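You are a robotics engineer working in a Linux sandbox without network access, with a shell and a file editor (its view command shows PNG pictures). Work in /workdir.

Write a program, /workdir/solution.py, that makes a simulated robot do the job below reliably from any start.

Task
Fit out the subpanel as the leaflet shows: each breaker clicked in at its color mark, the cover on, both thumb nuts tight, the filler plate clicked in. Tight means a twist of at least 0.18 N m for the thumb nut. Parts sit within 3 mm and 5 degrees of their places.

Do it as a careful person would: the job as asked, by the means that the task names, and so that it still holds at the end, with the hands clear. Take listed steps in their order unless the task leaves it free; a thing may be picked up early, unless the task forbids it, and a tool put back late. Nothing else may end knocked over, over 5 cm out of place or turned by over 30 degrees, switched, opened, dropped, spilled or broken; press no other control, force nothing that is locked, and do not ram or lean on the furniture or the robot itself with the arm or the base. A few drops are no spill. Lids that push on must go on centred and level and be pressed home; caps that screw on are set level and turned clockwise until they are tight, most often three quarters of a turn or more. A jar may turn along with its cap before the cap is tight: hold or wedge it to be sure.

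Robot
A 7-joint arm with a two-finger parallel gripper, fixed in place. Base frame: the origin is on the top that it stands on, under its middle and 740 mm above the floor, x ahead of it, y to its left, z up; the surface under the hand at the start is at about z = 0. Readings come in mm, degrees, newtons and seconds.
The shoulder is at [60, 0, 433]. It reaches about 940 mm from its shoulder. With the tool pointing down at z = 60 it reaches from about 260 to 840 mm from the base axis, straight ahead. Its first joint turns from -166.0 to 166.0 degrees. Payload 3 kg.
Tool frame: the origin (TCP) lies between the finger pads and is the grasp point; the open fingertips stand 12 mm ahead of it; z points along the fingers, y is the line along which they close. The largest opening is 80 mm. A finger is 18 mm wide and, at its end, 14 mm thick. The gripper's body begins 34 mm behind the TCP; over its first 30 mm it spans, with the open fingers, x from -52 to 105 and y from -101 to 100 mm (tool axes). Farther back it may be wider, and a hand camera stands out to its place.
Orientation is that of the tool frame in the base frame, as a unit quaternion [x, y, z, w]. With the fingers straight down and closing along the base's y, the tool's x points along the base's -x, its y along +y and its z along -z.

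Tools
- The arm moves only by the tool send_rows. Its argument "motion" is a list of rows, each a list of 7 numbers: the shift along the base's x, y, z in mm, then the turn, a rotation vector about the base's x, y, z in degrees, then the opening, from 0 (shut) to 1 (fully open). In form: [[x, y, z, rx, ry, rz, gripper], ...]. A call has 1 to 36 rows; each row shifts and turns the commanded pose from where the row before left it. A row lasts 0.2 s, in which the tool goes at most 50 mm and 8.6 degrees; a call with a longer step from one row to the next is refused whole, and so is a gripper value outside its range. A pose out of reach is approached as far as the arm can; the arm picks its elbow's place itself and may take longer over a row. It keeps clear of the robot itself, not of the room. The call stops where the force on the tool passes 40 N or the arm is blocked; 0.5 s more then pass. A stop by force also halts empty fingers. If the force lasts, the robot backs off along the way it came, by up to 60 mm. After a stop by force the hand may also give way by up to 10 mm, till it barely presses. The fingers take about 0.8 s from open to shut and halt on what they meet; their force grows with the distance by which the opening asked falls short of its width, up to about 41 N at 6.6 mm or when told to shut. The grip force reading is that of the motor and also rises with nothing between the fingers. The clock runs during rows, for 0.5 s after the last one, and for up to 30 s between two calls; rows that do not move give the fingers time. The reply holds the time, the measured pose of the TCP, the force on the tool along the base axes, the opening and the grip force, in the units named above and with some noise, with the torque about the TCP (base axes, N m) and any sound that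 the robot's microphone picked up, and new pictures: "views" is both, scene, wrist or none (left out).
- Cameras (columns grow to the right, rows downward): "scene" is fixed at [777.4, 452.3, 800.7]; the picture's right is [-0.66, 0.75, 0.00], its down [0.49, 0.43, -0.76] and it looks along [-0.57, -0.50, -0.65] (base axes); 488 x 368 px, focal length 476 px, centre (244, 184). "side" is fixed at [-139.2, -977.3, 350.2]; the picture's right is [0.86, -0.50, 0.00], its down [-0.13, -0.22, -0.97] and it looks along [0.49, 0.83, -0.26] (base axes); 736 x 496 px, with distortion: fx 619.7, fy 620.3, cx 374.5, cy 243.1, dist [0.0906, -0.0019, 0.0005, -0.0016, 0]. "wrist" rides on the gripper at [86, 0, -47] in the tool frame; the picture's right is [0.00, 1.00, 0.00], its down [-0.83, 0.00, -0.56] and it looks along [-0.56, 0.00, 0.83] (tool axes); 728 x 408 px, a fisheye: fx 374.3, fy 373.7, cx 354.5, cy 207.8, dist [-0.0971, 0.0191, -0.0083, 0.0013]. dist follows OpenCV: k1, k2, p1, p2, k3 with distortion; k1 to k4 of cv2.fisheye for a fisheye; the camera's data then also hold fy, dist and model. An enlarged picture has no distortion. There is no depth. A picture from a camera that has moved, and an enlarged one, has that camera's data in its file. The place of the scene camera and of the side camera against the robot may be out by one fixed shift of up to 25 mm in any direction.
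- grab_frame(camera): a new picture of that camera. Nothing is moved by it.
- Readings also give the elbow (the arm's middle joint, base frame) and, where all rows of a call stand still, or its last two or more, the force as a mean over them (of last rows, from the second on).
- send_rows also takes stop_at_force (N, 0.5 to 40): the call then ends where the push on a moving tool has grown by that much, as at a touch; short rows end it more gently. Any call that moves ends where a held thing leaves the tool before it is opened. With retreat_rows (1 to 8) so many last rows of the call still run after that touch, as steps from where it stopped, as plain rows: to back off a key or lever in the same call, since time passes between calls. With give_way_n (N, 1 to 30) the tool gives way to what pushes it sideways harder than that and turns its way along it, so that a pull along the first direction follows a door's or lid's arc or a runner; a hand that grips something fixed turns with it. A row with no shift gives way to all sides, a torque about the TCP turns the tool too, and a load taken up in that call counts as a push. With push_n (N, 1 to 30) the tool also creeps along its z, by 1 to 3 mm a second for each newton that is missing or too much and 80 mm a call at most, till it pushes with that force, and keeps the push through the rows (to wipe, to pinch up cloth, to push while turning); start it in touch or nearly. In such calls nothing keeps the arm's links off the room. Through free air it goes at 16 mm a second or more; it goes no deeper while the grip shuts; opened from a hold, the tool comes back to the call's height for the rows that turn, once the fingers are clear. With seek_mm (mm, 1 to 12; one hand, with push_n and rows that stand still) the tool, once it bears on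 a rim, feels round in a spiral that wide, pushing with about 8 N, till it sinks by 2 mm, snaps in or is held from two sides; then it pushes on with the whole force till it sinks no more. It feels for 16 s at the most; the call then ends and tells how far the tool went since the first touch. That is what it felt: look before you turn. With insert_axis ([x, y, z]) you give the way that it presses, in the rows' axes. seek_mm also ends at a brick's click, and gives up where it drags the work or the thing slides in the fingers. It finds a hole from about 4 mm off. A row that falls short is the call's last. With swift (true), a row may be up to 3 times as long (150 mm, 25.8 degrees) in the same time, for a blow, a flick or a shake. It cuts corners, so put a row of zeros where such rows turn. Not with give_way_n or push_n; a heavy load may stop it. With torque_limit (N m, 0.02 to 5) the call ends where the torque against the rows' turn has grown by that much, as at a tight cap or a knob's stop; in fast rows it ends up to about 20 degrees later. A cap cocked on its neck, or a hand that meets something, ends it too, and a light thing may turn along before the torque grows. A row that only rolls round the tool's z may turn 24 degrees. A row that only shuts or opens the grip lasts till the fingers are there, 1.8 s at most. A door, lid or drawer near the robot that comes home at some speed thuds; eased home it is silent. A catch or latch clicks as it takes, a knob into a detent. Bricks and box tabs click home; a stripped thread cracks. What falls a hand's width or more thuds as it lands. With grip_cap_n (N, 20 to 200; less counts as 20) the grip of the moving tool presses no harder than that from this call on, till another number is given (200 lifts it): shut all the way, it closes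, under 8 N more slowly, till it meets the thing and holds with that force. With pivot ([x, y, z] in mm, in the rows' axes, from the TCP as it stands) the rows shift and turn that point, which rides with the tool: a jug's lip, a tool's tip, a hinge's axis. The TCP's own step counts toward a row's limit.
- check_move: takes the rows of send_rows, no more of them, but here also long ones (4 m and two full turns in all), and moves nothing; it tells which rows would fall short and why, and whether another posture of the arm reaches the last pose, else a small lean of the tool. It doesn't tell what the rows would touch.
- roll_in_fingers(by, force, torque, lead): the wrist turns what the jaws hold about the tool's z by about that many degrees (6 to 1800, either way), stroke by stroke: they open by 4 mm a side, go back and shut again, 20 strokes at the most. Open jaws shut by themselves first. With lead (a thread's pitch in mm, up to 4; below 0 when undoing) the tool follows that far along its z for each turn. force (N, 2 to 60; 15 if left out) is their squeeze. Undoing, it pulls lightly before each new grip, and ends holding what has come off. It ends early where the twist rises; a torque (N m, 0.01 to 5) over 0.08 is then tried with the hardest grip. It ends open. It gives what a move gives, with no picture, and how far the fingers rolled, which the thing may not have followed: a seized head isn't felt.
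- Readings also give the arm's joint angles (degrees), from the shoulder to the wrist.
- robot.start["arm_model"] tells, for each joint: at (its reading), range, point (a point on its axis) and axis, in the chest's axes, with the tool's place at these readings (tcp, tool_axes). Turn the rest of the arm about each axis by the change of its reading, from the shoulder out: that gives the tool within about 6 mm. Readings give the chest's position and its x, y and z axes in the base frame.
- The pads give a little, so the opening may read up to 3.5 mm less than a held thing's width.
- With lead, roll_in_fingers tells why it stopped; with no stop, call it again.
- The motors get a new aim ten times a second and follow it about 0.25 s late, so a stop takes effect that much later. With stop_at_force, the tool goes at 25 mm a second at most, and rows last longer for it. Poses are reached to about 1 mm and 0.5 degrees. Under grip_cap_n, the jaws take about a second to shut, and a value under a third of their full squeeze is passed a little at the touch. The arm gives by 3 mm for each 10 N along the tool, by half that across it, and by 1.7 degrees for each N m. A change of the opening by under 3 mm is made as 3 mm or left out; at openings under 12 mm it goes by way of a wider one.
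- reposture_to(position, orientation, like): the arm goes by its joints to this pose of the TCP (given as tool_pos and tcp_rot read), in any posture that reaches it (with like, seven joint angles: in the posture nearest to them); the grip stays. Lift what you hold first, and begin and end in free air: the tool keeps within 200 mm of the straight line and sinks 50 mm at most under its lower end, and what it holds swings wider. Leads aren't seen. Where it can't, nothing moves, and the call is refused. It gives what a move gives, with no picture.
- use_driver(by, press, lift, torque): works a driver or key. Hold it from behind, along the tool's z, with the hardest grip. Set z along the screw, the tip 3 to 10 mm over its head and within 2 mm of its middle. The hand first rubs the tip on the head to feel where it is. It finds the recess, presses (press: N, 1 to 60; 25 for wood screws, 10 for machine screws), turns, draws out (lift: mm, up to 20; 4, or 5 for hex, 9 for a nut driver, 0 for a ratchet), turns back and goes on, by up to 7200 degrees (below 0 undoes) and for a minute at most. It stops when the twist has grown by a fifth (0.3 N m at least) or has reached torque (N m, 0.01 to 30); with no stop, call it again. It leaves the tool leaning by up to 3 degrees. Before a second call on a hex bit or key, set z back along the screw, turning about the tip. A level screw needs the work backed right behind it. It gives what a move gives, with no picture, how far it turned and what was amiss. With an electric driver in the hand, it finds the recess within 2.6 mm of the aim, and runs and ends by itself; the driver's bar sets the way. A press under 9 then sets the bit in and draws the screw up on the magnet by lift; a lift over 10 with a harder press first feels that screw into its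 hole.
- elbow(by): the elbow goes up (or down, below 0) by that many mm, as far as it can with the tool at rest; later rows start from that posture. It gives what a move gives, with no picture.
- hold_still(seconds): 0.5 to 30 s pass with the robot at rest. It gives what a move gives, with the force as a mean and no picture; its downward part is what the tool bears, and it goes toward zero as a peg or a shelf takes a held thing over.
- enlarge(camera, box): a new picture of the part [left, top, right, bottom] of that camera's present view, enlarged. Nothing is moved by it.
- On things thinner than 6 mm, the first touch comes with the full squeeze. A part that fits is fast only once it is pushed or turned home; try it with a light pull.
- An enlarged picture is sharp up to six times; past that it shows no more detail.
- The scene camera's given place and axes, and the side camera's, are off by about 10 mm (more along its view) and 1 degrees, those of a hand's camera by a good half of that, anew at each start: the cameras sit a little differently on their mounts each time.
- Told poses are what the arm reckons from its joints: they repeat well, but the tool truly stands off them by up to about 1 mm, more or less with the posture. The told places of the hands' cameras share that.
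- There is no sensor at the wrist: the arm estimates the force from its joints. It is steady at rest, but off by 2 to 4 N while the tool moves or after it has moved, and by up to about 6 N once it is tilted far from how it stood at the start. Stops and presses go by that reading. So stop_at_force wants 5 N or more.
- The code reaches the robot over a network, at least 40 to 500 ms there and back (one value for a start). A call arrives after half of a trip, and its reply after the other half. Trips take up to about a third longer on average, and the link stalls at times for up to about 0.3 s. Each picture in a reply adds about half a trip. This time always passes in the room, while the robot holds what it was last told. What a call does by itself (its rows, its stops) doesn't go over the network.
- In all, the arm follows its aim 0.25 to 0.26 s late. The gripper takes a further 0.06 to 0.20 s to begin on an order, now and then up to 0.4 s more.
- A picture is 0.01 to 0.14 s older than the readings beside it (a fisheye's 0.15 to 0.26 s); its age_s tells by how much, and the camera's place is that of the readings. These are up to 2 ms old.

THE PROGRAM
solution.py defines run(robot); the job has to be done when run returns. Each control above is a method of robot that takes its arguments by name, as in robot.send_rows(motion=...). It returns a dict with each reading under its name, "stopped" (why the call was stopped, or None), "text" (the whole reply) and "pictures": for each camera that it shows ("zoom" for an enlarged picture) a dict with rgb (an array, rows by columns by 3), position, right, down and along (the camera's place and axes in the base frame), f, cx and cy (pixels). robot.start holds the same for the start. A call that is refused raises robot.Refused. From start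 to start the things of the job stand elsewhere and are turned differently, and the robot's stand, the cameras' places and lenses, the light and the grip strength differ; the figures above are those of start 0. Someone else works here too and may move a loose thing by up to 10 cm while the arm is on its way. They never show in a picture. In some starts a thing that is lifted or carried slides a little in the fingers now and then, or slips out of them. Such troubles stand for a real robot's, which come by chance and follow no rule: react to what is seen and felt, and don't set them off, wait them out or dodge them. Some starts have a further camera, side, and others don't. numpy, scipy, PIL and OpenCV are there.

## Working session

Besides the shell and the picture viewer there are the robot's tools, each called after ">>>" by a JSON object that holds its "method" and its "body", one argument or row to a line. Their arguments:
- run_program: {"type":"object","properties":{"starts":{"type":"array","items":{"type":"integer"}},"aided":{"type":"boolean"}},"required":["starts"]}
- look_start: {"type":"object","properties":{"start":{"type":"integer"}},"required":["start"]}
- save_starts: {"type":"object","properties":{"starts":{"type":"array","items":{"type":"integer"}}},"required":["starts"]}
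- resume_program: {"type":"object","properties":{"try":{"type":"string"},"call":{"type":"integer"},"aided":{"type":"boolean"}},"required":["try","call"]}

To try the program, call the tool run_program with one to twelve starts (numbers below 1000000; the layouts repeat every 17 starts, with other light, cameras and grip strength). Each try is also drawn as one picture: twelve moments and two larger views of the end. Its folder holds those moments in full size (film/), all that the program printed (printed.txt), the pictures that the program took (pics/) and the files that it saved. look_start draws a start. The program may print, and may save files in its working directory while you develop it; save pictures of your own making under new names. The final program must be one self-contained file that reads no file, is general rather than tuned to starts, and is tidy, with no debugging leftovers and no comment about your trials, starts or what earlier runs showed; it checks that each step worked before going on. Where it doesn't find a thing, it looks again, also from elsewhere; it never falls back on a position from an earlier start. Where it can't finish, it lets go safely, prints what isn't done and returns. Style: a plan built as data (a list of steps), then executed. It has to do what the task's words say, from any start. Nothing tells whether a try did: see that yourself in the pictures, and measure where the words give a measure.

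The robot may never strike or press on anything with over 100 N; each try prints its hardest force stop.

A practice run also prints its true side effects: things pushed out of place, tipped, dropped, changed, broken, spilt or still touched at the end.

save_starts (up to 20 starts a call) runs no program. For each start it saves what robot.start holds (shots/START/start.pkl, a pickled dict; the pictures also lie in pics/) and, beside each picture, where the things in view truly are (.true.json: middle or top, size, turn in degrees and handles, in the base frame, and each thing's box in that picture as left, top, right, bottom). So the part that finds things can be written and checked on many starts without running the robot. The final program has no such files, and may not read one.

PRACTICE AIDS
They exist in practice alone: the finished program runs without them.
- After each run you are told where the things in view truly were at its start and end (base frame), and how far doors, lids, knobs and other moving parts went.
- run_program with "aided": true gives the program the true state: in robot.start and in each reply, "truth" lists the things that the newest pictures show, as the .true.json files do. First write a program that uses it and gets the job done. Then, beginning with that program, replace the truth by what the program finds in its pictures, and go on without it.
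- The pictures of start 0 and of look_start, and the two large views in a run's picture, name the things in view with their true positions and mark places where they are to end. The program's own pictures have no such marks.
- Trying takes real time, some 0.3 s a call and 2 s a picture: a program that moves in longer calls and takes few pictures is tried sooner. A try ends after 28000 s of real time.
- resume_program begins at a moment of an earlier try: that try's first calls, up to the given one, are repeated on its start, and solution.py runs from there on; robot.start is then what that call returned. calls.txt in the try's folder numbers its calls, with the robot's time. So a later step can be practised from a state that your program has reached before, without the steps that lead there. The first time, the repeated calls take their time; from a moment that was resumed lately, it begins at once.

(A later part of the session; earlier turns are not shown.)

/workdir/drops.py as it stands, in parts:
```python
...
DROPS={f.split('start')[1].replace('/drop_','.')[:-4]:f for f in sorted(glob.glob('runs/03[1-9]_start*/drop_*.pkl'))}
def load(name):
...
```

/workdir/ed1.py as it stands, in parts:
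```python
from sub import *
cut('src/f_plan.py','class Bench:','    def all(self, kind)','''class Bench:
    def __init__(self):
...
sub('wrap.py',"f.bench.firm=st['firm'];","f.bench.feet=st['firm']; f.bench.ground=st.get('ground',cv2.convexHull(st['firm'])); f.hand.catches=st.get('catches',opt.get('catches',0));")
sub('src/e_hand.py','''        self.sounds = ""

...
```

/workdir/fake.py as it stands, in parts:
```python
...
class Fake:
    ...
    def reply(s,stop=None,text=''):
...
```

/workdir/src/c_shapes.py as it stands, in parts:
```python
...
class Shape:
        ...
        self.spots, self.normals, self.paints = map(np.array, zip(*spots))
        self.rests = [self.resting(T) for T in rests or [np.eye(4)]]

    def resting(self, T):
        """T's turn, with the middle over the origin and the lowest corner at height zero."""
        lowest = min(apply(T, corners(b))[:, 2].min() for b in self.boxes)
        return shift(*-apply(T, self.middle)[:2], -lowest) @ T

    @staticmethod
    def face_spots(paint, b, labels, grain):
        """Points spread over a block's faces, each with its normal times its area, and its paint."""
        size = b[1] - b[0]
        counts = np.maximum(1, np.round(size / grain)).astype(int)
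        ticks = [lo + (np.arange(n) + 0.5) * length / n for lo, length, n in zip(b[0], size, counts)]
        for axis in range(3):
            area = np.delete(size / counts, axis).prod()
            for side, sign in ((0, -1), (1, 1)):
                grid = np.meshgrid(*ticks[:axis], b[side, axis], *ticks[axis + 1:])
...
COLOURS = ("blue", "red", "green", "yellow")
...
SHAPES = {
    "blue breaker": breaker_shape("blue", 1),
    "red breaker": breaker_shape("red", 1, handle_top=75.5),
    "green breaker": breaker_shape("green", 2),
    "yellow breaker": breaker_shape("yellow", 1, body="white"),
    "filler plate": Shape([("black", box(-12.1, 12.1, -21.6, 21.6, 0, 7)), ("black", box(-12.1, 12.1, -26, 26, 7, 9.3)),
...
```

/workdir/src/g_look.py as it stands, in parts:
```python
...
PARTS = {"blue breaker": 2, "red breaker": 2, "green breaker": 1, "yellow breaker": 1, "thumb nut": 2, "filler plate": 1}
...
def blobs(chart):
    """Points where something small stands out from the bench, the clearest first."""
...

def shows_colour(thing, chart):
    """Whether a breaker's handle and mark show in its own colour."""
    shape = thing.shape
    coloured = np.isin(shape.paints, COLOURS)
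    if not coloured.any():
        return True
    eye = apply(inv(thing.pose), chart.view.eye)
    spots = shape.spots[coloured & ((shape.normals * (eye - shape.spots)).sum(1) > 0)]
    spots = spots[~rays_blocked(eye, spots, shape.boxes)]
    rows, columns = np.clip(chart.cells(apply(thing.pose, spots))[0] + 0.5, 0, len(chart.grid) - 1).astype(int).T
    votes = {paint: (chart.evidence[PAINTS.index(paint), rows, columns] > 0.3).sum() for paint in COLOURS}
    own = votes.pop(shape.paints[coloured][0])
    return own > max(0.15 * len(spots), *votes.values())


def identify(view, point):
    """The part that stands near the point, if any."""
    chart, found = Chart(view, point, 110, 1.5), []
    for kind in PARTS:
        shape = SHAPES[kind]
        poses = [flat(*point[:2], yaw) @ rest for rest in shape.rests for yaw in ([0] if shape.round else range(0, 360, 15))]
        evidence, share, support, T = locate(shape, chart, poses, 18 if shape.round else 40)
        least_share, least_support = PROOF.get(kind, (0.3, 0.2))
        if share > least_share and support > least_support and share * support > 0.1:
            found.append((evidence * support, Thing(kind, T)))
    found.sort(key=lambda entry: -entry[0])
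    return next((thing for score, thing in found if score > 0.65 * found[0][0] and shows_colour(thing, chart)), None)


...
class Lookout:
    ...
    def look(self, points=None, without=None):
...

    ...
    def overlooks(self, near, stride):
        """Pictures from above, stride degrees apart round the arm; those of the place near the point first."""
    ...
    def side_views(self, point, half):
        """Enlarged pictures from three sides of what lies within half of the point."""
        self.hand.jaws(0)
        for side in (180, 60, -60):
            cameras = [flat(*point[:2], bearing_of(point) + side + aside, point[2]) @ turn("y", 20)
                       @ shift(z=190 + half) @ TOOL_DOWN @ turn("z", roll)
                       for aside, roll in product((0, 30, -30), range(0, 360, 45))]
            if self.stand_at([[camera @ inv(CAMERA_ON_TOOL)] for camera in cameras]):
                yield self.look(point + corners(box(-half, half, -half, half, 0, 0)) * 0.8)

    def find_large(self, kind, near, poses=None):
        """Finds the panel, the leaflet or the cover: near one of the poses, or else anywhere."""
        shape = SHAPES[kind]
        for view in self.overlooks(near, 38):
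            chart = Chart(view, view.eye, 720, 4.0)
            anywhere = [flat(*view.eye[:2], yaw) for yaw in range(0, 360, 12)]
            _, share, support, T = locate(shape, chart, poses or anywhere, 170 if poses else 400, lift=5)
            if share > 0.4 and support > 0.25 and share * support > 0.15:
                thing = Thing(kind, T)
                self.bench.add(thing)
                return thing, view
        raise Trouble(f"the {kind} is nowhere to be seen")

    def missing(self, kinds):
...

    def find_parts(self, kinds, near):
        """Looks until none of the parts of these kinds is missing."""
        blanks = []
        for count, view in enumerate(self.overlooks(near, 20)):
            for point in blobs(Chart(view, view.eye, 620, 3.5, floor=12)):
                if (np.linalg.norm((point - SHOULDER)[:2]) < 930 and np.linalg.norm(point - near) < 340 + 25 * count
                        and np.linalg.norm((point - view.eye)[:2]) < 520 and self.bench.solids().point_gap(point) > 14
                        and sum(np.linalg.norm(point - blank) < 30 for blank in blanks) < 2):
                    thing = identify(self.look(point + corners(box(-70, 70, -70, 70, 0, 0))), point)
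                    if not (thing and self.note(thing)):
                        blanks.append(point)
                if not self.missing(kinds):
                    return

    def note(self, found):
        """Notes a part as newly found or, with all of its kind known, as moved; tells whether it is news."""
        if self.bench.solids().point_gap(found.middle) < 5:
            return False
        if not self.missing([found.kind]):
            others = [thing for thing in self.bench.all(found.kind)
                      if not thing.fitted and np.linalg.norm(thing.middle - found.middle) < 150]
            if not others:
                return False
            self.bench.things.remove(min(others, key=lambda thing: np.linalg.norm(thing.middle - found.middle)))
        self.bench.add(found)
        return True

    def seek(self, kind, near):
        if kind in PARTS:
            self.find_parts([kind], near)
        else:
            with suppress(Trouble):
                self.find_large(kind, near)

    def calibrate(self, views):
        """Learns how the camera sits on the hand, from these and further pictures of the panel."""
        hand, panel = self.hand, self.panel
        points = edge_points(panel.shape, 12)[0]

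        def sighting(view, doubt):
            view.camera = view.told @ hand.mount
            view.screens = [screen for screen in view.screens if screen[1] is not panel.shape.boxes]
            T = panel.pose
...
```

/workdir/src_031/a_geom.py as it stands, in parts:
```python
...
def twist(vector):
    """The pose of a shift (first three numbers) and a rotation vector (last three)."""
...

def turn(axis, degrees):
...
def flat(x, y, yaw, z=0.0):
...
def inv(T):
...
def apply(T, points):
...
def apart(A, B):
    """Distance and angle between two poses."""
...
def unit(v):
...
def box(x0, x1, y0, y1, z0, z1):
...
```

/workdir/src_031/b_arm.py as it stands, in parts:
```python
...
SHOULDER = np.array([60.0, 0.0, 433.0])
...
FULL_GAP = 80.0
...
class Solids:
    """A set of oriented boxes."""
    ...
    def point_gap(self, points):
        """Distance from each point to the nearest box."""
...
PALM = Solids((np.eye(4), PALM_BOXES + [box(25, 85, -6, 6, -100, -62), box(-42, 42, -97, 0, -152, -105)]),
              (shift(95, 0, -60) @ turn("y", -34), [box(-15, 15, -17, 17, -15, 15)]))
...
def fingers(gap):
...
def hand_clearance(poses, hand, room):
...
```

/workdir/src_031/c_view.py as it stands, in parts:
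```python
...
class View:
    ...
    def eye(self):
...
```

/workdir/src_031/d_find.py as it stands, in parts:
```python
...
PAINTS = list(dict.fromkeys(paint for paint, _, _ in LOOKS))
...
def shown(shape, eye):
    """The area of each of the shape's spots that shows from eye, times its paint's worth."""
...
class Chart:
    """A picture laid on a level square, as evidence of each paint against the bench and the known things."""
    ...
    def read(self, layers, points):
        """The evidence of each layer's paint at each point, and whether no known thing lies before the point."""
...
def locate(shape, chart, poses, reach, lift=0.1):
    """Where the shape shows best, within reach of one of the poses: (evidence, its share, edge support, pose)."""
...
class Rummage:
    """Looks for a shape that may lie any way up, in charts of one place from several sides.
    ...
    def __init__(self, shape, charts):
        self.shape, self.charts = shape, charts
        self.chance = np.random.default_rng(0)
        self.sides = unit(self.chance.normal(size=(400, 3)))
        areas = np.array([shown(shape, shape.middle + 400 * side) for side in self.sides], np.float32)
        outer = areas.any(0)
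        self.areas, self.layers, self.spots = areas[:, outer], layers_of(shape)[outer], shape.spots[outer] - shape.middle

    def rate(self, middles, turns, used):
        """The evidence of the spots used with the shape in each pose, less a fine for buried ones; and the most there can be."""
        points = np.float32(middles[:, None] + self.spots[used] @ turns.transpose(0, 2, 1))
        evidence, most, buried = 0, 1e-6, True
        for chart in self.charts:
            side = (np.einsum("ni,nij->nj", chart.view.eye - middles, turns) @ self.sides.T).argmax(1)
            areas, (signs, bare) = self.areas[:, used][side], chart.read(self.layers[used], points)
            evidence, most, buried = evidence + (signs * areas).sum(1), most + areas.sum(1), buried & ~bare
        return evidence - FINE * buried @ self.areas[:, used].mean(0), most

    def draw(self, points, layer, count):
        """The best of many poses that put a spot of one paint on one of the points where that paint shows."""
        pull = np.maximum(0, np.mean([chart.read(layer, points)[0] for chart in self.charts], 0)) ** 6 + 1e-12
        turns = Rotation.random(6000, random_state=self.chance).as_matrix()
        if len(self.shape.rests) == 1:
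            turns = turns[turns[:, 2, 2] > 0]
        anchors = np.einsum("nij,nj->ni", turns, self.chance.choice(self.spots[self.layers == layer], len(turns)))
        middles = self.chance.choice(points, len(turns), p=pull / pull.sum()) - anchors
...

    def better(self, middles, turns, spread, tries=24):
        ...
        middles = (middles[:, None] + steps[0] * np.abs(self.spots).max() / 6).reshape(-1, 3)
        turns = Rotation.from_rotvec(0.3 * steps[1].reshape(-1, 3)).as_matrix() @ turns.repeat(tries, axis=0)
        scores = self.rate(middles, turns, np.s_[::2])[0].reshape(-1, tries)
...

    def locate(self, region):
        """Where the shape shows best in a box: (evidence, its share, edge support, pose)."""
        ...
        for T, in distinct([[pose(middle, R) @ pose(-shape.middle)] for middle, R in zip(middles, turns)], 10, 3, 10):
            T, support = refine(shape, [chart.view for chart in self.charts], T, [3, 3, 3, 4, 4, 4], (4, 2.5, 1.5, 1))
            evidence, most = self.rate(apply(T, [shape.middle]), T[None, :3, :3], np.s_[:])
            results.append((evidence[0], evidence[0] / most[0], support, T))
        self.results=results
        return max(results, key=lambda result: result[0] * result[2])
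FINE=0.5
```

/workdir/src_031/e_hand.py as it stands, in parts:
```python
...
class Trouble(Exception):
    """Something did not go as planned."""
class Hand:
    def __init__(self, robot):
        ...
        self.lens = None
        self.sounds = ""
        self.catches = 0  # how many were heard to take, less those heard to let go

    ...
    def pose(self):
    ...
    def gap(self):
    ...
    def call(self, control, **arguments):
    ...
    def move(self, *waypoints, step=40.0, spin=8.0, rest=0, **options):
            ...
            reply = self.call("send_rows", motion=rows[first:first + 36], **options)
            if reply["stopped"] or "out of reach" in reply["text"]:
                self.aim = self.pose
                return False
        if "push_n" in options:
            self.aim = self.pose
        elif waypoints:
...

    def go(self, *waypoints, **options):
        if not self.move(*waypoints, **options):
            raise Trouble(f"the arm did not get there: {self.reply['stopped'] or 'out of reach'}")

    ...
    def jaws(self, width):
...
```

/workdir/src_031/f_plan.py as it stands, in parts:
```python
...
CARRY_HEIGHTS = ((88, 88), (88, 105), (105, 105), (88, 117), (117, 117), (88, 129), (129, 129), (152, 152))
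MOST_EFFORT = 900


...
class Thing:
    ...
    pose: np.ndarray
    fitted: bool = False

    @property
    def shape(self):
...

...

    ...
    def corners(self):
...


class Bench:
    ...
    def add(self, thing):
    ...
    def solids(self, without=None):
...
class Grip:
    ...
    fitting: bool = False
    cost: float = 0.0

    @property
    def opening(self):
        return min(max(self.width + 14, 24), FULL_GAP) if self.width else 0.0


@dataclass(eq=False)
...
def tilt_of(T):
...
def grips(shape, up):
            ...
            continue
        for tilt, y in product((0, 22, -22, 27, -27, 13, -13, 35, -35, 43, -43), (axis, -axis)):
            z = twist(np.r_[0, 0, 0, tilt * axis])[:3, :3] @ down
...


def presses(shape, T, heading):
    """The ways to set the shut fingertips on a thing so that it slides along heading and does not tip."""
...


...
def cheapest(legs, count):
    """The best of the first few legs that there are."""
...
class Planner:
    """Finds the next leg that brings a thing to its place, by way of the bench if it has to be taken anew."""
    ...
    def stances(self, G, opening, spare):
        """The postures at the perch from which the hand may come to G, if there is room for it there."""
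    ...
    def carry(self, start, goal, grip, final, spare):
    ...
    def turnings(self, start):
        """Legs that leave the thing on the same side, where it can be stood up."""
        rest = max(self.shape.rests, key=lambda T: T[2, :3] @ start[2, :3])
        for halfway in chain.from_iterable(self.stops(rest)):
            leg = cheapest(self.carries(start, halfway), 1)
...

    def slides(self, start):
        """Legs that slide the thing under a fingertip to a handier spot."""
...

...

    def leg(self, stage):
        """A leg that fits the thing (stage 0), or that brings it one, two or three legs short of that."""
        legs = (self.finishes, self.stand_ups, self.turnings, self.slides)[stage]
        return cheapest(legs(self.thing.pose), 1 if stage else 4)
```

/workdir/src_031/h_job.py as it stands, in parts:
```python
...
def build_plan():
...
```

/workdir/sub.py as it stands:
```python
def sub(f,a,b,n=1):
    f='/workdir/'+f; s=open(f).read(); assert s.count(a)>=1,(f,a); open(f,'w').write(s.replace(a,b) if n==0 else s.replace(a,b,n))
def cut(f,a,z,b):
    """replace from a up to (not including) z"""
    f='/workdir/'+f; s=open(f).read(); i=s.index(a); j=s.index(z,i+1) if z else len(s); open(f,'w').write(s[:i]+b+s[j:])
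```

View /workdir/pics.png

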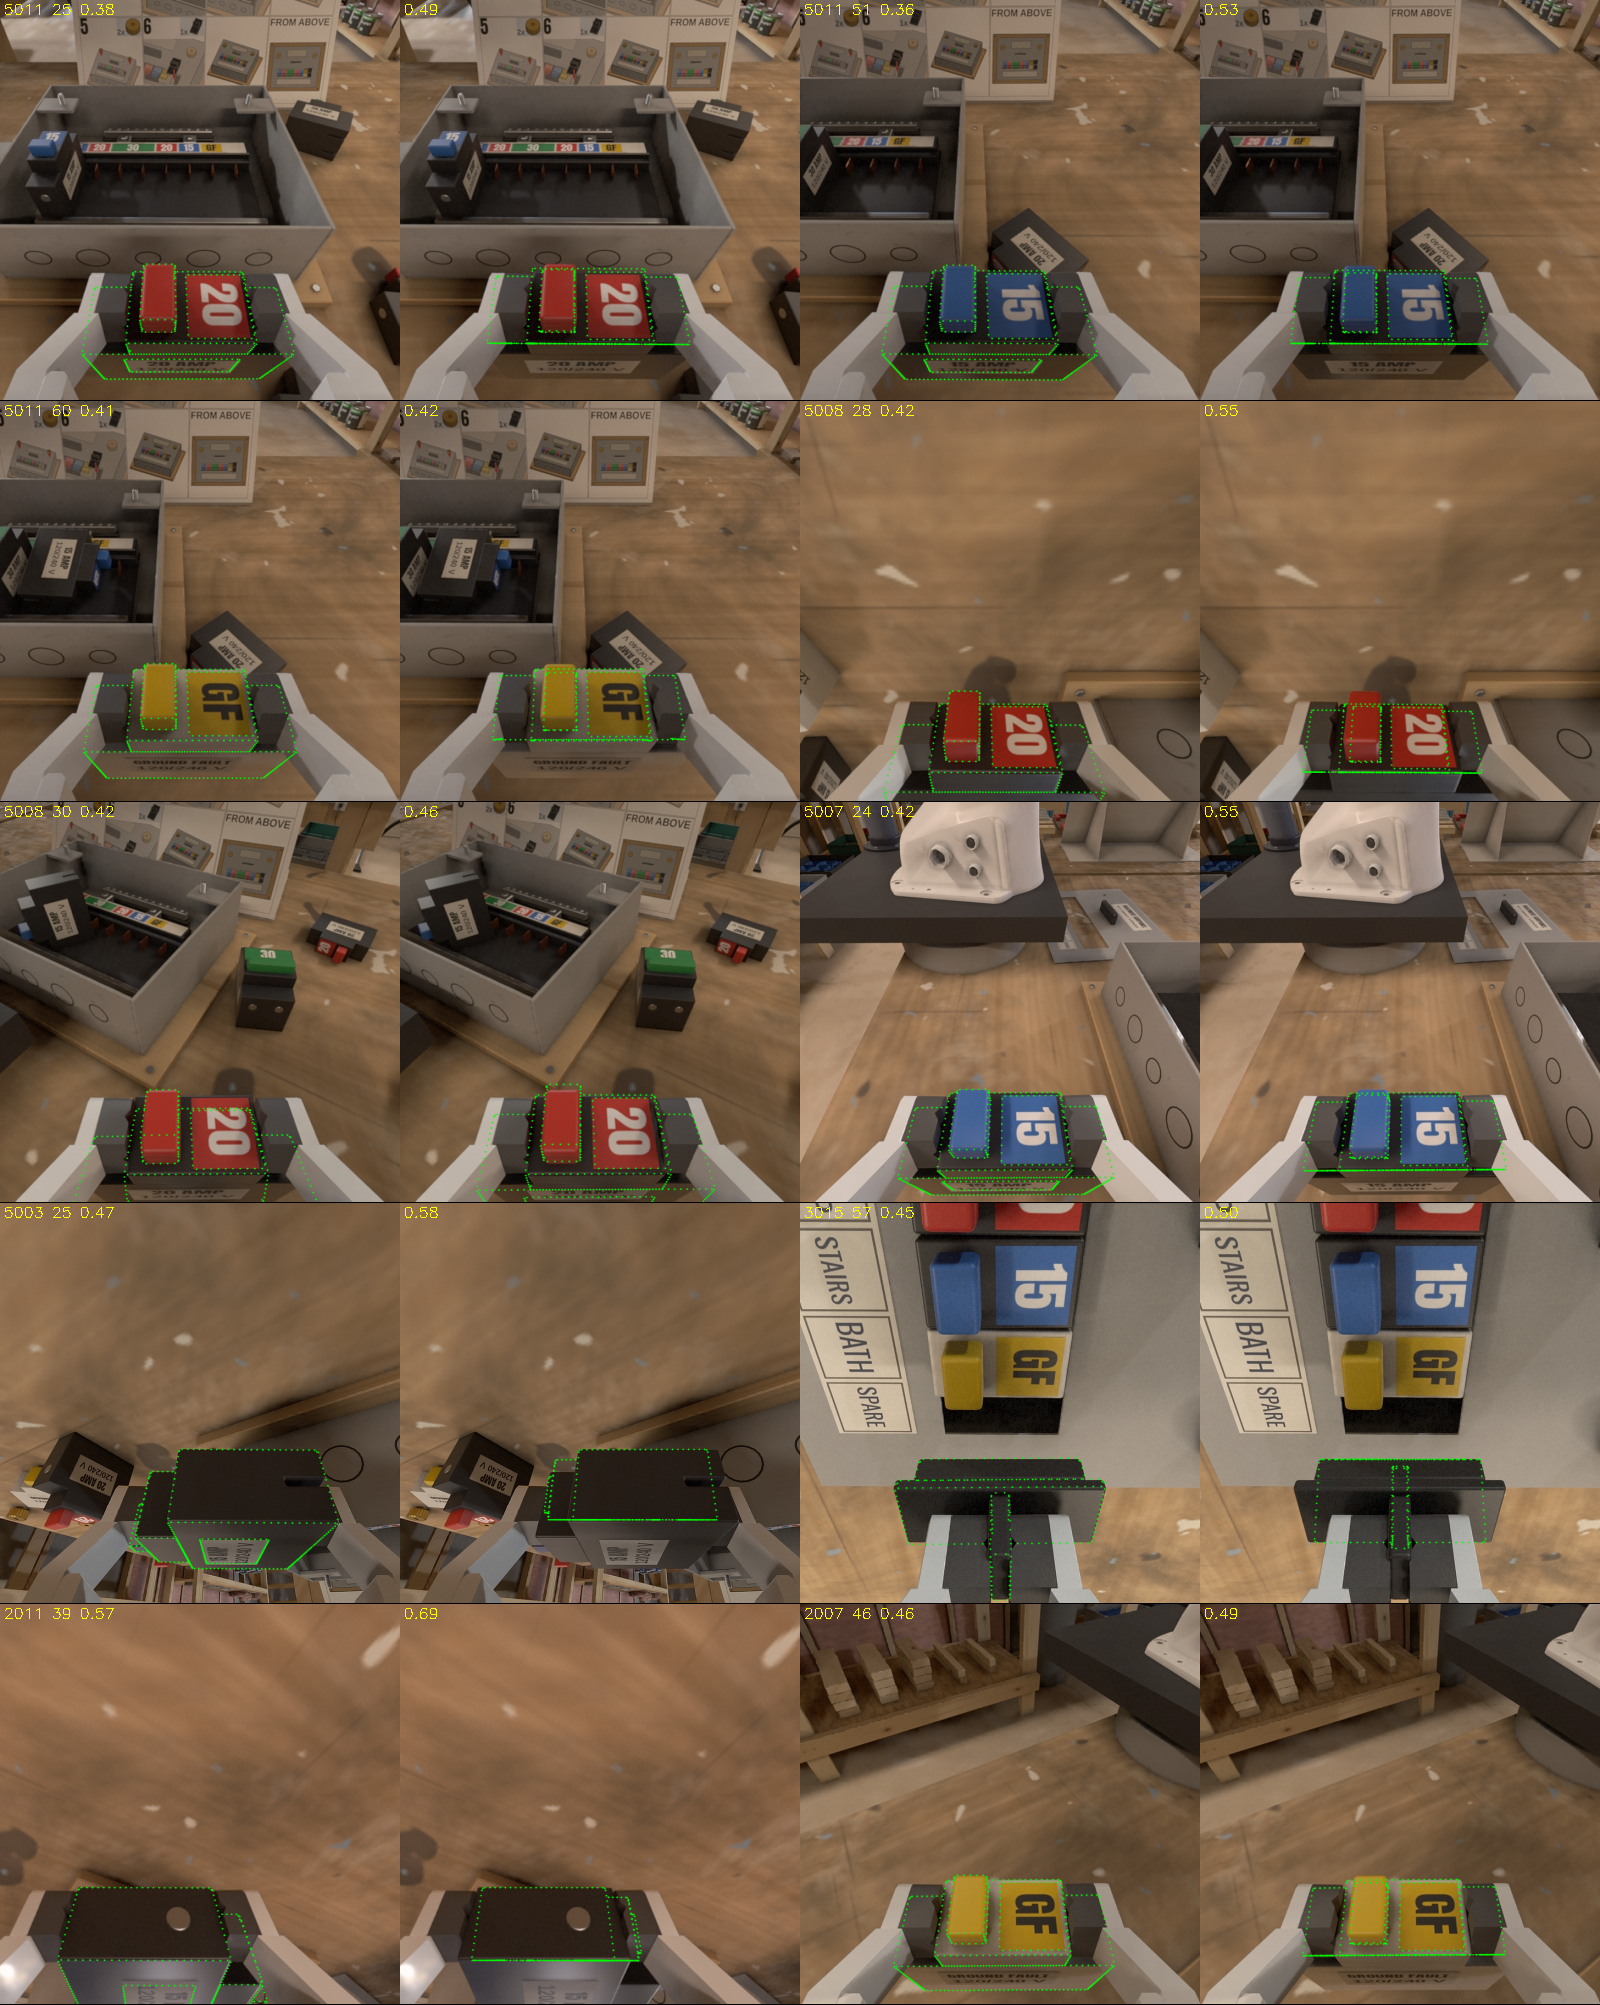

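```bash
cd /workdir; cp src_031/g_look.py src/g_look.py; cat > /tmp/e.py <<'E'
from sub import *
F='src/d_find.py'
sub(F,'        self.results=results\n',''); sub(F,'\nFINE=0.5\n','\n') if 'FINE=0.5\n' in open(F).read() else sub(F,'\nFINE=0.5','\n')
sub(F,'evidence - FINE * buried','evidence - 0.5 * buried')
sub(F,'''        self.chance = np.random.default_rng(0)
        self.sides''','''        self.chance = np.random.default_rng(0)
        self.tumble = 0.001 if shape.round else 1.0  # a round part comes to lie level
        self.sides''')
sub(F,'''        turns = Rotation.random(6000, random_state=self.chance).as_matrix()
''','''        turns = Rotation.from_rotvec(self.tumble * Rotation.random(6000, random_state=self.chance).as_rotvec()).as_matrix()
''')
sub(F,'Rotation.from_rotvec(0.3 * steps[1]','Rotation.from_rotvec(0.3 * self.tumble * steps[1]')
sub(F,'T, [3, 3, 3, 4, 4, 4], (4, 2.5, 1.5, 1))','T, [3] * 3 + [4 * self.tumble] * 3, (4, 2.5, 1.5, 1))')

F='src/c_shapes.py'
sub(F,'''    @staticmethod
    def face_spots''','''    def settled(self, T):
        """The nearest pose to T in which the thing rests on the bench."""
        rest = max(self.rests, key=lambda R: R[2, :3] @ T[2, :3])
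        spin = T[:3, :3] @ rest[:3, :3].T
        yaw = math.atan2(spin[1, 0] - spin[0, 1], spin[0, 0] + spin[1, 1])
        return flat(*apply(T, self.middle)[:2], math.degrees(yaw)) @ rest

    @staticmethod
    def face_spots''')

F='src/e_hand.py'
sub(F,'''            if reply["stopped"] or "out of reach" in reply["text"]:
                self.aim = self.pose
''','''            if reply["stopped"] or "out of reach" in reply["text"]:
                if "left the tool" in str(reply["stopped"]):
                    self.call("hold_still", seconds=1)  # for the jaws to shut, so that their gap tells of the loss
                self.stop, self.aim = reply["stopped"] or "out of reach", self.pose
''')
sub(F,'''raise Trouble(f"the arm did not get there: {self.reply['stopped'] or 'out of reach'}")''','''raise Trouble(self.stop.split(";")[0])''')
sub(F,'''        self.sounds = ""
''','''        self.stop = ""  # why the last move that fell short did so
        self.sounds = ""
''')

F='src/f_plan.py'
sub(F,'''    fitted: bool = False
''','''    fitted: bool = False
    astray: bool = False  # it has fallen into the panel, or lies on or against something
''')
sub(F,'''    cost: float = 0.0

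    @property
    def opening(self):
        return min(max(self.width + 14, 24), FULL_GAP) if self.width else 0.0
''','''    cost: float = 0.0
    play: float = 14.0

    @property
    def opening(self):
        return min(max(self.width, 10) + self.play, FULL_GAP) if self.width else 0.0
''')
sub(F,'''MOST_EFFORT = 900
''','''GRIP_TILTS = (0, 22, -22, 27, -27, 13, -13, 35, -35, 43, -43)
MOST_EFFORT = 900
''')
sub(F,'product((0, 22, -22, 27, -27, 13, -13, 35, -35, 43, -43), (axis, -axis))','product(GRIP_TILTS, (axis, -axis))')
sub(F,'''def presses(shape''','''def odd_grips(shape, T, room):
    """The ways to close the fingers anywhere on a thing that lies anyhow at T and has little room, the best first."""
    down, own, found = -T[2, :3], Solids((np.eye(4), shape.boxes)), []
    offsets = np.array(list(product(np.arange(-54, 55, 6.0), [0], np.arange(-54, 55, 6.0))))
    for pinch, tilt, side, yaw in product(shape.pinches, GRIP_TILTS, (1, -1), range(0, 180, 30) if shape.round else [0]):
        y = side * np.eye(3)[pinch.axis]
        if abs(y @ down) > 0.75:
            continue
        z = twist(np.r_[0, 0, 0, tilt * y])[:3, :3] @ unit(down - (y @ down) * y)
        hold = pose(pinch.point, np.array([np.cross(y, z), y, z]).T)
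        pads = corners(box(-4, 4, 1 - pinch.width / 2, pinch.width / 2 - 1, 4, 9))
        bearing = own.point_gap(apply(hold, offsets[:, None] + pads)).max(1) < 0.1
        holds = np.array([hold @ pose(offset) for offset in offsets[bearing]]).reshape(-1, 4, 4)
        holds = turn("z", yaw) @ holds[(PALM + fingers(pinch.width + 2)).gap(holds, own) > 2]
        holds = holds[hand_clearance(T @ holds, PALM, room) > 6]
        for play, fine in ((14, 0), (9, 4)):
            spaces = hand_clearance(T @ holds, fingers(min(max(pinch.width, 10) + play, FULL_GAP)), room)
            for hold, space in zip(holds[spaces > 2.5], spaces[spaces > 2.5]):
                lever = np.linalg.norm(np.cross(hold[:3, 3] - shape.middle, hold[:3, 1]))
                found.append(Grip(hold, pinch.width, False, tilt_of(T @ hold) / 6 + lever / 3 - min(space, 6) + fine, play))
    return sorted(found, key=lambda grip: grip.cost)


def presses(shape''')
sub(F,'''    def slides(self, start):''','''    def rescues(self, start):
        """Legs that bring a thing that is astray to the bench: upright if they can, and at worst as it lies."""
        rests = [*self.shape.rests, self.shape.resting(pose(turn=start[:3, :3]))]
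        stops = [list(islice(self.stops(rest), 4)) for rest in rests]
        fines = [0] + [25] * (len(rests) - 2) + [68]
        for grip in odd_grips(self.shape, start, self.room)[:400]:
            if len(self.stances(start @ grip.hold, grip.opening, 0.0)):
                for k in np.argsort([fine + tilt_of(rest @ grip.hold) for fine, rest in zip(fines, rests)]):
                    for poses in stops[k]:
                        yield cheapest((self.carry(start, goal, grip, False, 0.0) for goal in poses), 6)

    def slides(self, start):''')
cut(F,'    def leg(self, stage):',None,'''    def leg(self, stage):
        """A leg that fits the thing (stage 0), or that brings it one, two or three legs short of that."""
        legs = (self.finishes, self.rescues) if self.thing.astray else (self.finishes, self.stand_ups, self.turnings, self.slides)
        return cheapest(legs[stage](self.thing.pose), 1 if stage else 4) if stage < len(legs) else None
''')
sub(F,'''        rest = max(self.shape.rests, key=lambda T: T[2, :3] @ start[2, :3])
        for halfway''','''        rest = max(self.shape.rests, key=lambda T: T[2, :3] @ start[2, :3])
        for halfway''')
E
PYTHONPATH=. python3 /tmp/e.py; tail -5 src/d_find.py; export OMP_NUM_THREADS=1; time ./rum.sh $(python3 -c "
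exec(open('drops.py').read()); print(*DROPS)"); python3 -c "
import pickle; d=pickle.load(open('/tmp/a.pkl','rb')); d.update(pickle.load(open('/tmp/b.pkl','rb'))); pickle.dump(d,open('found.pkl','wb'))"
```

```text
        for T, in distinct([[pose(middle, R) @ pose(-shape.middle)] for middle, R in zip(middles, turns)], 10, 3, 10):
            T, support = refine(shape, [chart.view for chart in self.charts], T, [3] * 3 + [4 * self.tumble] * 3, (4, 2.5, 1.5, 1))
            evidence, most = self.rate(apply(T, [shape.middle]), T[None, :3, :3], np.s_[:])
            results.append((evidence[0], evidence[0] / most[0], support, T))
        return max(results, key=lambda result: result[0] * result[2])
5000.1 blue breaker     8.2s ev   3679 share 0.23 sup 0.37 tilt  95 (94, ([-0.2, -0.6,  0.1])) 
5000.2 red breaker      7.9s ev   3013 share 0.20 sup 0.34 tilt  73 (69, ([-0.2,  0.4,  2.1])) 
5000.3 cover            8.1s ev  92403 share 0.73 sup 0.36 tilt  23 (23, ([ 0.2, -0.3,  1.6])) 
5001.1 thumb nut        5.3s ev    306 share 0.18 sup 0.49 tilt   0 (0, ([-2.3,  0.3,  6.3])) 
5001.2 thumb nut        5.2s ev   1549 share 0.90 sup 0.35 tilt   0 (0, ([1.3, 0.8, 1.6])) 
5001.3 filler plate     5.6s ev   1412 share 0.36 sup 0.43 tilt   1 (0, ([ 1.3,  0.5, -0.8])) 
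5002.1 green breaker   11.6s ev  11500 share 0.42 sup 0.39 tilt  16 (16, ([ 0.5, -0.9, -0.3])) 
5002.2 red breaker      8.0s ev    284 share 0.03 sup 0.21 tilt 122 (90, ([143.4, -20.1, -33.7])) 
5002.3 blue breaker     8.9s ev   3045 share 0.18 sup 0.46 tilt  71 (71, ([0.4, 0.6, 1. ])) 
5002.4 cover            8.3s ev  63003 share 0.59 sup 0.40 tilt  31 (31, ([ 0.7, -0.7,  0.7])) 
5003.1 red breaker      8.7s ev   3405 share 0.20 sup 0.47 tilt  80 (79, ([-1.2,  0.3,  0.5])) 
5003.2 blue breaker     8.2s ev   2492 share 0.15 sup 0.44 tilt  28 (28, ([-0.5, -0.3,  0.6])) 
5003.3 yellow breaker   7.3s ev   1700 share 0.10 sup 0.40 tilt  96 (90, ([-2.2, -0.7,  5.2])) 
5003.4 cover            6.1s ev 120930 share 0.88 sup 0.40 tilt   3 (3, ([-0.6, -0. ,  2.3])) 
5004.1 thumb nut        5.0s ev    918 share 0.54 sup 0.37 tilt   0 (0, ([-1.1, -0.5, -0.7])) 
5004.2 thumb nut        4.7s ev   1553 share 0.91 sup 0.32 tilt   0 (0, ([-0.1,  0.1,  2.2])) 
5004.3 filler plate     5.6s ev   1363 share 0.37 sup 0.44 tilt   2 (0, ([ 0.9,  0.3, -0.6])) 
5005.1 red breaker      8.8s ev   5682 share 0.37 sup 0.30 tilt   9 (11, ([ 0.5,  0.1, -1.5])) 
5005.2 green breaker   10.6s ev      0 share 0.00 sup 0.00 tilt 127 (90, ([150.2,  -5.1, 129.4])) 
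5005.3 red breaker      9.2s ev   5519 share 0.36 sup 0.32 tilt  10 (11, ([ 0.7, -0. , -1.4])) 
5005.4 cover            7.0s ev  82818 share 0.66 sup 0.41 tilt  27 (26, ([1. , 0.4, 1. ])) 
5007.1 thumb nut        5.6s ev   1493 share 0.89 sup 0.38 tilt   0 (0, ([-0.7,  0.6,  0.9])) 
5007.2 thumb nut        5.2s ev   1584 share 0.93 sup 0.39 tilt   0 (0, ([-0.3,  1.6,  1.8])) 
5008.1 blue breaker     8.8s ev    844 share 0.11 sup 0.31 tilt  91 (90, ([ 0.2, -0.9, -3.2])) 
5008.2 red breaker      8.4s ev   1328 share 0.16 sup 0.19 tilt 128 (90, ([-39.1, -83. , -30.3])) 
5008.3 green breaker   11.8s ev   7233 share 0.27 sup 0.31 tilt  69 (69, ([ 0.9, -1.3, -1.9])) 
5008.4 cover            6.5s ev 127715 share 0.92 sup 0.35 tilt   0 (0, ([ 0.8,  2.2, -0.6])) 
5009.1 red breaker      9.6s ev   5629 share 0.32 sup 0.37 tilt  49 (48, ([0.2, 0.9, 1. ])) 
5009.2 green breaker   10.6s ev    242 share 0.01 sup 0.11 tilt 114 (137, ([123. ,  95.1, -28.2])) 
5009.3 red breaker      9.0s ev   5069 share 0.30 sup 0.37 tilt  49 (48, ([0.3, 0.9, 0.7])) 
5009.4 cover            7.4s ev  80234 share 0.74 sup 0.43 tilt  23 (23, ([0.3, 0.7, 1.7])) 
5010.1 thumb nut        5.2s ev   1136 share 0.65 sup 0.34 tilt   0 (0, ([199. , 504.2, -17.9])) 
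5010.2 thumb nut        4.9s ev   1349 share 0.78 sup 0.47 tilt   0 (0, ([ 86.9, 257.4, -11.6])) 
5010.3 filler plate     5.0s ev   1072 share 0.28 sup 0.42 tilt 146 (0, ([-67.4, 338. ,  80.7])) 
5011.1 red breaker      8.1s ev   3559 share 0.21 sup 0.35 tilt  89 (90, ([-3.6,  0. ,  4.4])) 
5011.2 blue breaker     7.7s ev   2507 share 0.16 sup 0.36 tilt  91 (91, ([-0.8, -1.5,  2.2])) 
5011.3 yellow breaker   7.8s ev   4277 share 0.26 sup 0.31 tilt  81 (79, ([-0.5, -1. ,  1. ])) 
5011.4 cover            7.5s ev  93691 share 0.77 sup 0.27 tilt  24 (24, ([-0.3, -0.4,  1.9])) 
real	2m30.743s
user	4m47.229s
sys	0m3.726s
```

```bash
cd /workdir; cat > /tmp/e.py <<'E'
from sub import *
F='src/g_look.py'
cut(F,'def shows_colour(','def identify(','''def shows_colour(thing, charts):
    """Whether a breaker's handle and mark, where they are in sight, show in its own colour."""
    shape, votes, count = thing.shape, Counter(), 0
    coloured = np.isin(shape.paints, COLOURS)
    if not coloured.any():
        return True
    for chart in charts:
        spots = apply(thing.pose, shape.spots[coloured & (shown(shape, apply(inv(thing.pose), chart.view.eye)) > 0)])
        for paint in COLOURS:
            signs, bare = chart.read(PAINTS.index(paint), spots)
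            votes[paint] += (signs > 0.3).sum()
        count += bare.sum()
    own = votes.pop(shape.paints[coloured][0])
    return own > max(0.15 * count, *votes.values())


''')
sub(F,'shows_colour(thing, chart)), None)','shows_colour(thing, [chart])), None)')
sub(F,'''        """Enlarged pictures from three sides of what lies within half of the point."""
        self.hand.jaws(0)
''','''        """Enlarged pictures from three sides of what lies within half of the point."""
        self.hand.jaws(FULL_GAP)
''')
cut(F,'    def find_parts(','    def note(','''    def strangers(self, view, near, radius, blanks):
        """Notes the parts near a point that the view shows and the notes do not; yields after each spot looked at."""
        for point in blobs(Chart(view, view.eye, 620, 3.5, floor=12)):
            if (np.linalg.norm((point - SHOULDER)[:2]) < 930 and np.linalg.norm((point - near)[:2]) < radius
                    and np.linalg.norm((point - view.eye)[:2]) < 520 and self.bench.solids().point_gap(point) > 14
                    and sum(np.linalg.norm(point - blank) < 30 for blank in blanks) < 2):
                thing = identify(self.look(point + corners(box(-70, 70, -70, 70, 0, 0))), point)
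                if not (thing and self.note(thing)):
                    blanks.append(point)
                yield point

    def find_parts(self, kinds, near, most_views=None):
        """Looks over the bench until none of the parts of these kinds is missing."""
        blanks = []
        for count, view in enumerate(islice(self.overlooks(near, 20), most_views)):
            if any(not self.missing(kinds) for _ in self.strangers(view, near, 340 + 25 * count, blanks)):
                return

    def glance(self, point):
        """Looks for a part that has been moved to about the point."""
        for view in islice(self.overlooks(point, 20), 1):
            list(self.strangers(view, point, 130, []))

''')
cut(F,'    def seek(','    def calibrate(','''    def rummage(self, kind, near):
        """Looks round a point, and again from closer by, for a thing that may lie any way up."""
        shape, point = SHAPES[kind], np.r_[near[:2], 50]
        size = np.ptp(shape.bounds, axis=0).max()
        for half, least_share in ((150 + 0.4 * size, 0.05), (50 + 0.5 * size, 0.11)):
            charts = [Chart(view, point, half + 40, half / 90, point[2], self.bench.things)
                      for view in self.side_views(point, half)]
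            if len(charts) < 2:
                return
            _, share, support, T = Rummage(shape, charts).locate(point * [1, 1, 0] + box(-half, half, -half, half, 0, 150))
            if share < least_share or support < 0.2:
                return
            point = apply(T, shape.middle)
        rest = shape.settled(T)
        resting = abs(apply(rest, shape.middle)[2] - point[2]) < 4.5 and apart(rest, T)[1] < (2 if size > 100 else 7)
        thing = Thing(kind, rest if resting else T, astray=not resting)
        if share > 0.25 or shows_colour(thing, charts):
            self.bench.add(thing)

    def find_flat(self, kind, near, most_views=None):
        if kind in PARTS:
            self.find_parts([kind], near, most_views)
        else:
            with suppress(Trouble):
                self.find_large(kind, near)

    def seek(self, kind, near, suspect=False):
        """Looks for a thing that has gone from near the point; suspect says that it may well not lie flat."""
        panel = self.panel
        beside = kind not in PARTS or Solids((panel.pose, [panel.shape.bounds])).point_gap(near) < 80
        searches = [lambda: self.find_flat(kind, near, 3), lambda: self.rummage(kind, near)]
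        for search in (*searches[::-1 if suspect or beside else 1],
                       lambda: self.rummage(kind, panel.middle), lambda: self.find_flat(kind, near)):
            if self.missing([kind]):
                search()

''')
sub(F,'''    def find_large(self, kind, near, poses=None):
        """Finds the panel, the leaflet or the cover: near one of the poses, or else anywhere."""
        shape = SHAPES[kind]
        for view in self.overlooks(near, 38):''','''    def find_large(self, kind, near, poses=None):
        """Finds the panel, the leaflet or the cover: near one of the poses, or else anywhere."""
        shape = SHAPES[kind]
        for view in self.overlooks(near, 38):''')
E
PYTHONPATH=. python3 /tmp/e.py; cat > resc.py <<'E'
exec(open('rum.py').read().split("if __name__")[0])
found=pickle.load(open('found.pkl','rb')); plan=[s for s in build_plan() if isinstance(s,Fitting)]
for n in (sys.argv[2:] or list(found)[int(sys.argv[1])::2]):
    d=load(n); ev,share,sup,T=found[n]; sh=SHAPES[d['kind']]
    if share<.1: continue
    rest=sh.settled(T); m=apply(T,sh.middle); resting=abs(apply(rest,sh.middle)[2]-m[2])<4.5 and apart(rest,T)[1]<(2 if d['kind']=='cover' else 7)
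    P=[t for t in d['bench'].things if t.kind=='panel'][0].pose
    th=Thing(d['kind'],rest if resting else T,astray=not resting); d['bench'].add(th)
    step=[s for s in plan if s.kind==d['kind'] and not any(t.fitted and apart(t.pose,P@s.places[0])[0]<9 for t in d['bench'].things)][0]
    pl=Planner(d['bench'],th,[P@p for p in step.places]); t0=time.process_time(); out='NONE'
    for stage in range(4):
        leg=pl.leg(stage)
        if leg: out=f'stage {stage} w {leg.grip.width:.0f} play {leg.grip.play:.0f} cost {leg.grip.cost:.0f}/{leg.cost:.0f} tilt {tilt_of(th.pose@leg.grip.hold):.0f}->{tilt_of(leg.goal@leg.grip.hold):.0f} up {leg.goal[2,:3].round(1)} at {leg.grip.hold[:3,3].round()}'; break
    print(n,d['kind'],'astray' if th.astray else 'rest',apply(inv(P),m).round(),T[2,:3].round(1),len(odd_grips(sh,T,pl.room)) if th.astray else '',out,f'{time.process_time()-t0:.0f}s',flush=True)
E
export OMP_NUM_THREADS=1 OPENBLAS_NUM_THREADS=1; (python3 resc.py 0 > /tmp/a.txt 2>&1 & python3 resc.py 1 > /tmp/b.txt 2>&1; wait); cat /tmp/a.txt /tmp/b.txt | sort
```

```text
5000.1 blue breaker astray [-78. -17.  63.] [-1.   0.3 -0.1] 0 NONE 1s
5000.2 red breaker astray [185. -54.  41.] [-1.  -0.1  0.3] 0 NONE 1s
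5000.3 cover astray [-234.   37.   66.] [0.4 0.  0.9] 0 stage 0 w 10 play 14 cost 0/25 tilt 23->0 up [0. 0. 1.] at [ 0. 27. 18.] 0s
5001.1 thumb nut astray [126.  89. 109.] [0. 0. 1.] 0 stage 0 w 25 play 14 cost 0/26 tilt 0->0 up [0. 0. 1.] at [ 0.  0. 15.] 1s
5001.2 thumb nut rest [227.  97.  10.] [-0.  0.  1.]  NONE 1s
5001.3 filler plate astray [  3.  28. 129.] [-0. -0.  1.] 0 stage 0 w 4 play 14 cost 0/37 tilt 1->0 up [0. 0. 1.] at [ 0.  0. 24.] 1s
5002.1 green breaker astray [ 58. -27.  86.] [-0.   0.3  1. ] 0 stage 0 w 42 play 14 cost 0/36 tilt 16->0 up [0. 0. 1.] at [ 0.  0. 64.] 1s
5002.3 blue breaker astray [ 71. -19. 125.] [ 0.9 -0.2  0.3] 0 NONE 1s
5002.4 cover astray [-104.  127.   83.] [ 0.1 -0.5  0.9] 0 NONE 0s
5003.1 red breaker astray [ 93. -32.  62.] [1.  0.1 0.2] 0 NONE 1s
5003.2 blue breaker astray [116. -67. 116.] [-0.2 -0.4  0.9] 0 stage 0 w 42 play 14 cost 0/12 tilt 28->0 up [0. 0. 1.] at [ 0.  0. 64.] 0s
5003.3 yellow breaker astray [ 159. -172.   17.] [-1.  -0.  -0.1] 0 NONE 1s
5003.4 cover astray [-290.   74.   21.] [0. 0. 1.] 0 stage 0 w 10 play 14 cost 0/19 tilt 3->0 up [0. 0. 1.] at [ 0. 27. 18.] 1s
5004.1 thumb nut astray [149. 118.  19.] [0. 0. 1.] 0 NONE 1s
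5004.2 thumb nut rest [ 158. -151.   10.] [0. 0. 1.]  stage 0 w 25 play 14 cost 0/56 tilt 0->0 up [0. 0. 1.] at [ 0.  0. 15.] 0s
5004.3 filler plate astray [110. -65. 107.] [-0.  0.  1.] 0 stage 0 w 4 play 14 cost 0/9 tilt 2->0 up [0. 0. 1.] at [ 0.  0. 24.] 1s
5005.1 red breaker astray [-36. -37.  83.] [-0.  -0.2  1. ] 0 stage 0 w 42 play 14 cost 0/45 tilt 9->0 up [0. 0. 1.] at [ 0.  0. 64.] 0s
5005.3 red breaker astray [-36. -36.  83.] [-0.  -0.2  1. ] 0 stage 0 w 42 play 14 cost 0/46 tilt 10->0 up [0. 0. 1.] at [ 0.  0. 64.] 1s
5005.4 cover astray [-210.   33.   72.] [0.4 0.  0.9] 0 stage 0 w 10 play 14 cost 0/35 tilt 27->0 up [0. 0. 1.] at [ 0. 27. 18.] 0s
5007.1 thumb nut astray [ 13.  78. 104.] [-0. -0.  1.] 0 stage 0 w 25 play 14 cost 0/15 tilt 0->0 up [0. 0. 1.] at [ 0.  0. 15.] 1s
5007.2 thumb nut rest [ 100. -236.   10.] [-0. -0.  1.]  stage 0 w 25 play 14 cost 0/25 tilt 0->0 up [0. 0. 1.] at [ 0.  0. 15.] 0s
5008.1 blue breaker astray [-28. -43.  75.] [-0.  1. -0.] 0 NONE 1s
5008.2 red breaker astray [148. -82.  34.] [-0.7 -0.3 -0.6] 0 NONE 1s
5008.3 green breaker astray [ 94. -20.  94.] [ 0.9 -0.1  0.4] 0 NONE 1s
5008.4 cover rest [-343.   -9.   12.] [-0.  0.  1.]  stage 0 w 10 play 14 cost 0/36 tilt 0->0 up [0. 0. 1.] at [ 0. 27. 18.] 0s
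5009.1 red breaker astray [-1. 79. 67.] [-0.5 -0.5  0.7] 0 NONE 1s
5009.3 red breaker astray [-1. 79. 67.] [-0.5 -0.5  0.7] 0 NONE 1s
5009.4 cover astray [-234.   56.   66.] [0.4 0.  0.9] 0 stage 0 w 10 play 14 cost 0/15 tilt 23->0 up [0. 0. 1.] at [ 0. 27. 18.] 0s
5010.1 thumb nut astray [  6. 162.   2.] [0. 0. 1.] 0 NONE 1s
5010.2 thumb nut rest [253.  51.   8.] [-0. -0.  1.]  stage 1 w 25 play 14 cost 6/29 tilt 22->22 up [0. 0. 1.] at [ 0.  0. 16.] 1s
5010.3 filler plate astray [120. -11.  94.] [-0.6 -0.1 -0.8] 0 NONE 0s
5011.1 red breaker rest [193. -93.  16.] [ 1. -0.  0.]  stage 2 w 50 play 14 cost 6/26 tilt 0->0 up [1. 0. 0.] at [  2. -33.  25.] 2s
5011.2 blue breaker astray [ 45. -18.  64.] [ 1.  -0.3 -0. ] 0 NONE 1s
5011.3 yellow breaker astray [ 41. -58.  78.] [0.9 0.4 0.2] 0 NONE 1s
5011.4 cover astray [-221.   86.   69.] [0.4 0.  0.9] 0 stage 0 w 10 play 14 cost 0/17 tilt 24->0 up [0. 0. 1.] at [ 0. 27. 18.] 0s
```

```bash
cd /workdir; sed -i 's/fingers(pinch.width + 2)).gap(holds, own) > 2\]/fingers(pinch.width + 5)).gap(holds, own) > 2]/' src/f_plan.py; export OMP_NUM_THREADS=1 OPENBLAS_NUM_THREADS=1; (python3 resc.py 0 > /tmp/a.txt 2>&1 & python3 resc.py 1 > /tmp/b.txt 2>&1; wait); cat /tmp/a.txt /tmp/b.txt | sort | grep -v "stage 0"
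```

```text
5000.1 blue breaker astray [-78. -17.  63.] [-1.   0.3 -0.1] 0 NONE 1s
5000.2 red breaker astray [185. -54.  41.] [-1.  -0.1  0.3] 0 NONE 1s
5001.2 thumb nut rest [227.  97.  10.] [-0.  0.  1.]  NONE 1s
5002.3 blue breaker astray [ 71. -19. 125.] [ 0.9 -0.2  0.3] 146 stage 1 w 64 play 14 cost 1/36 tilt 19->15 up [1. 0. 0.] at [ 6.  8. 32.] 5s
5002.4 cover astray [-104.  127.   83.] [ 0.1 -0.5  0.9] 0 NONE 0s
5003.1 red breaker astray [ 93. -32.  62.] [1.  0.1 0.2] 0 NONE 1s
5003.3 yellow breaker astray [ 159. -172.   17.] [-1.  -0.  -0.1] 12 stage 1 w 50 play 14 cost 6/24 tilt 6->2 up [-1.  0.  0.] at [ -6. -33.  25.] 1s
5004.1 thumb nut astray [149. 118.  19.] [0. 0. 1.] 0 NONE 1s
5008.1 blue breaker astray [-28. -43.  75.] [-0.  1. -0.] 1422 stage 1 w 64 play 14 cost -3/33 tilt 1->1 up [0. 1. 0.] at [ 0. 10. 32.] 2s
5008.2 red breaker astray [148. -82.  34.] [-0.7 -0.3 -0.6] 0 NONE 1s
5008.3 green breaker astray [ 94. -20.  94.] [ 0.9 -0.1  0.4] 22 stage 1 w 64 play 14 cost 8/52 tilt 21->5 up [1. 0. 0.] at [24.  8. 32.] 2s
5009.1 red breaker astray [-1. 79. 67.] [-0.5 -0.5  0.7] 0 NONE 1s
5009.3 red breaker astray [-1. 79. 67.] [-0.5 -0.5  0.7] 0 NONE 1s
5010.1 thumb nut astray [  6. 162.   2.] [0. 0. 1.] 0 NONE 1s
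5010.2 thumb nut rest [253.  51.   8.] [-0. -0.  1.]  stage 1 w 25 play 14 cost 6/29 tilt 22->22 up [0. 0. 1.] at [ 0.  0. 16.] 1s
5010.3 filler plate astray [120. -11.  94.] [-0.6 -0.1 -0.8] 0 NONE 0s
5011.1 red breaker rest [193. -93.  16.] [ 1. -0.  0.]  stage 2 w 50 play 14 cost 6/26 tilt 0->0 up [1. 0. 0.] at [  2. -33.  25.] 1s
5011.2 blue breaker astray [ 45. -18.  64.] [ 1.  -0.3 -0. ] 0 NONE 1s
5011.3 yellow breaker astray [ 41. -58.  78.] [0.9 0.4 0.2] 21 stage 1 w 50 play 14 cost 8/30 tilt 16->10 up [1. 0. 0.] at [ 6. 34. 25.] 2s
```

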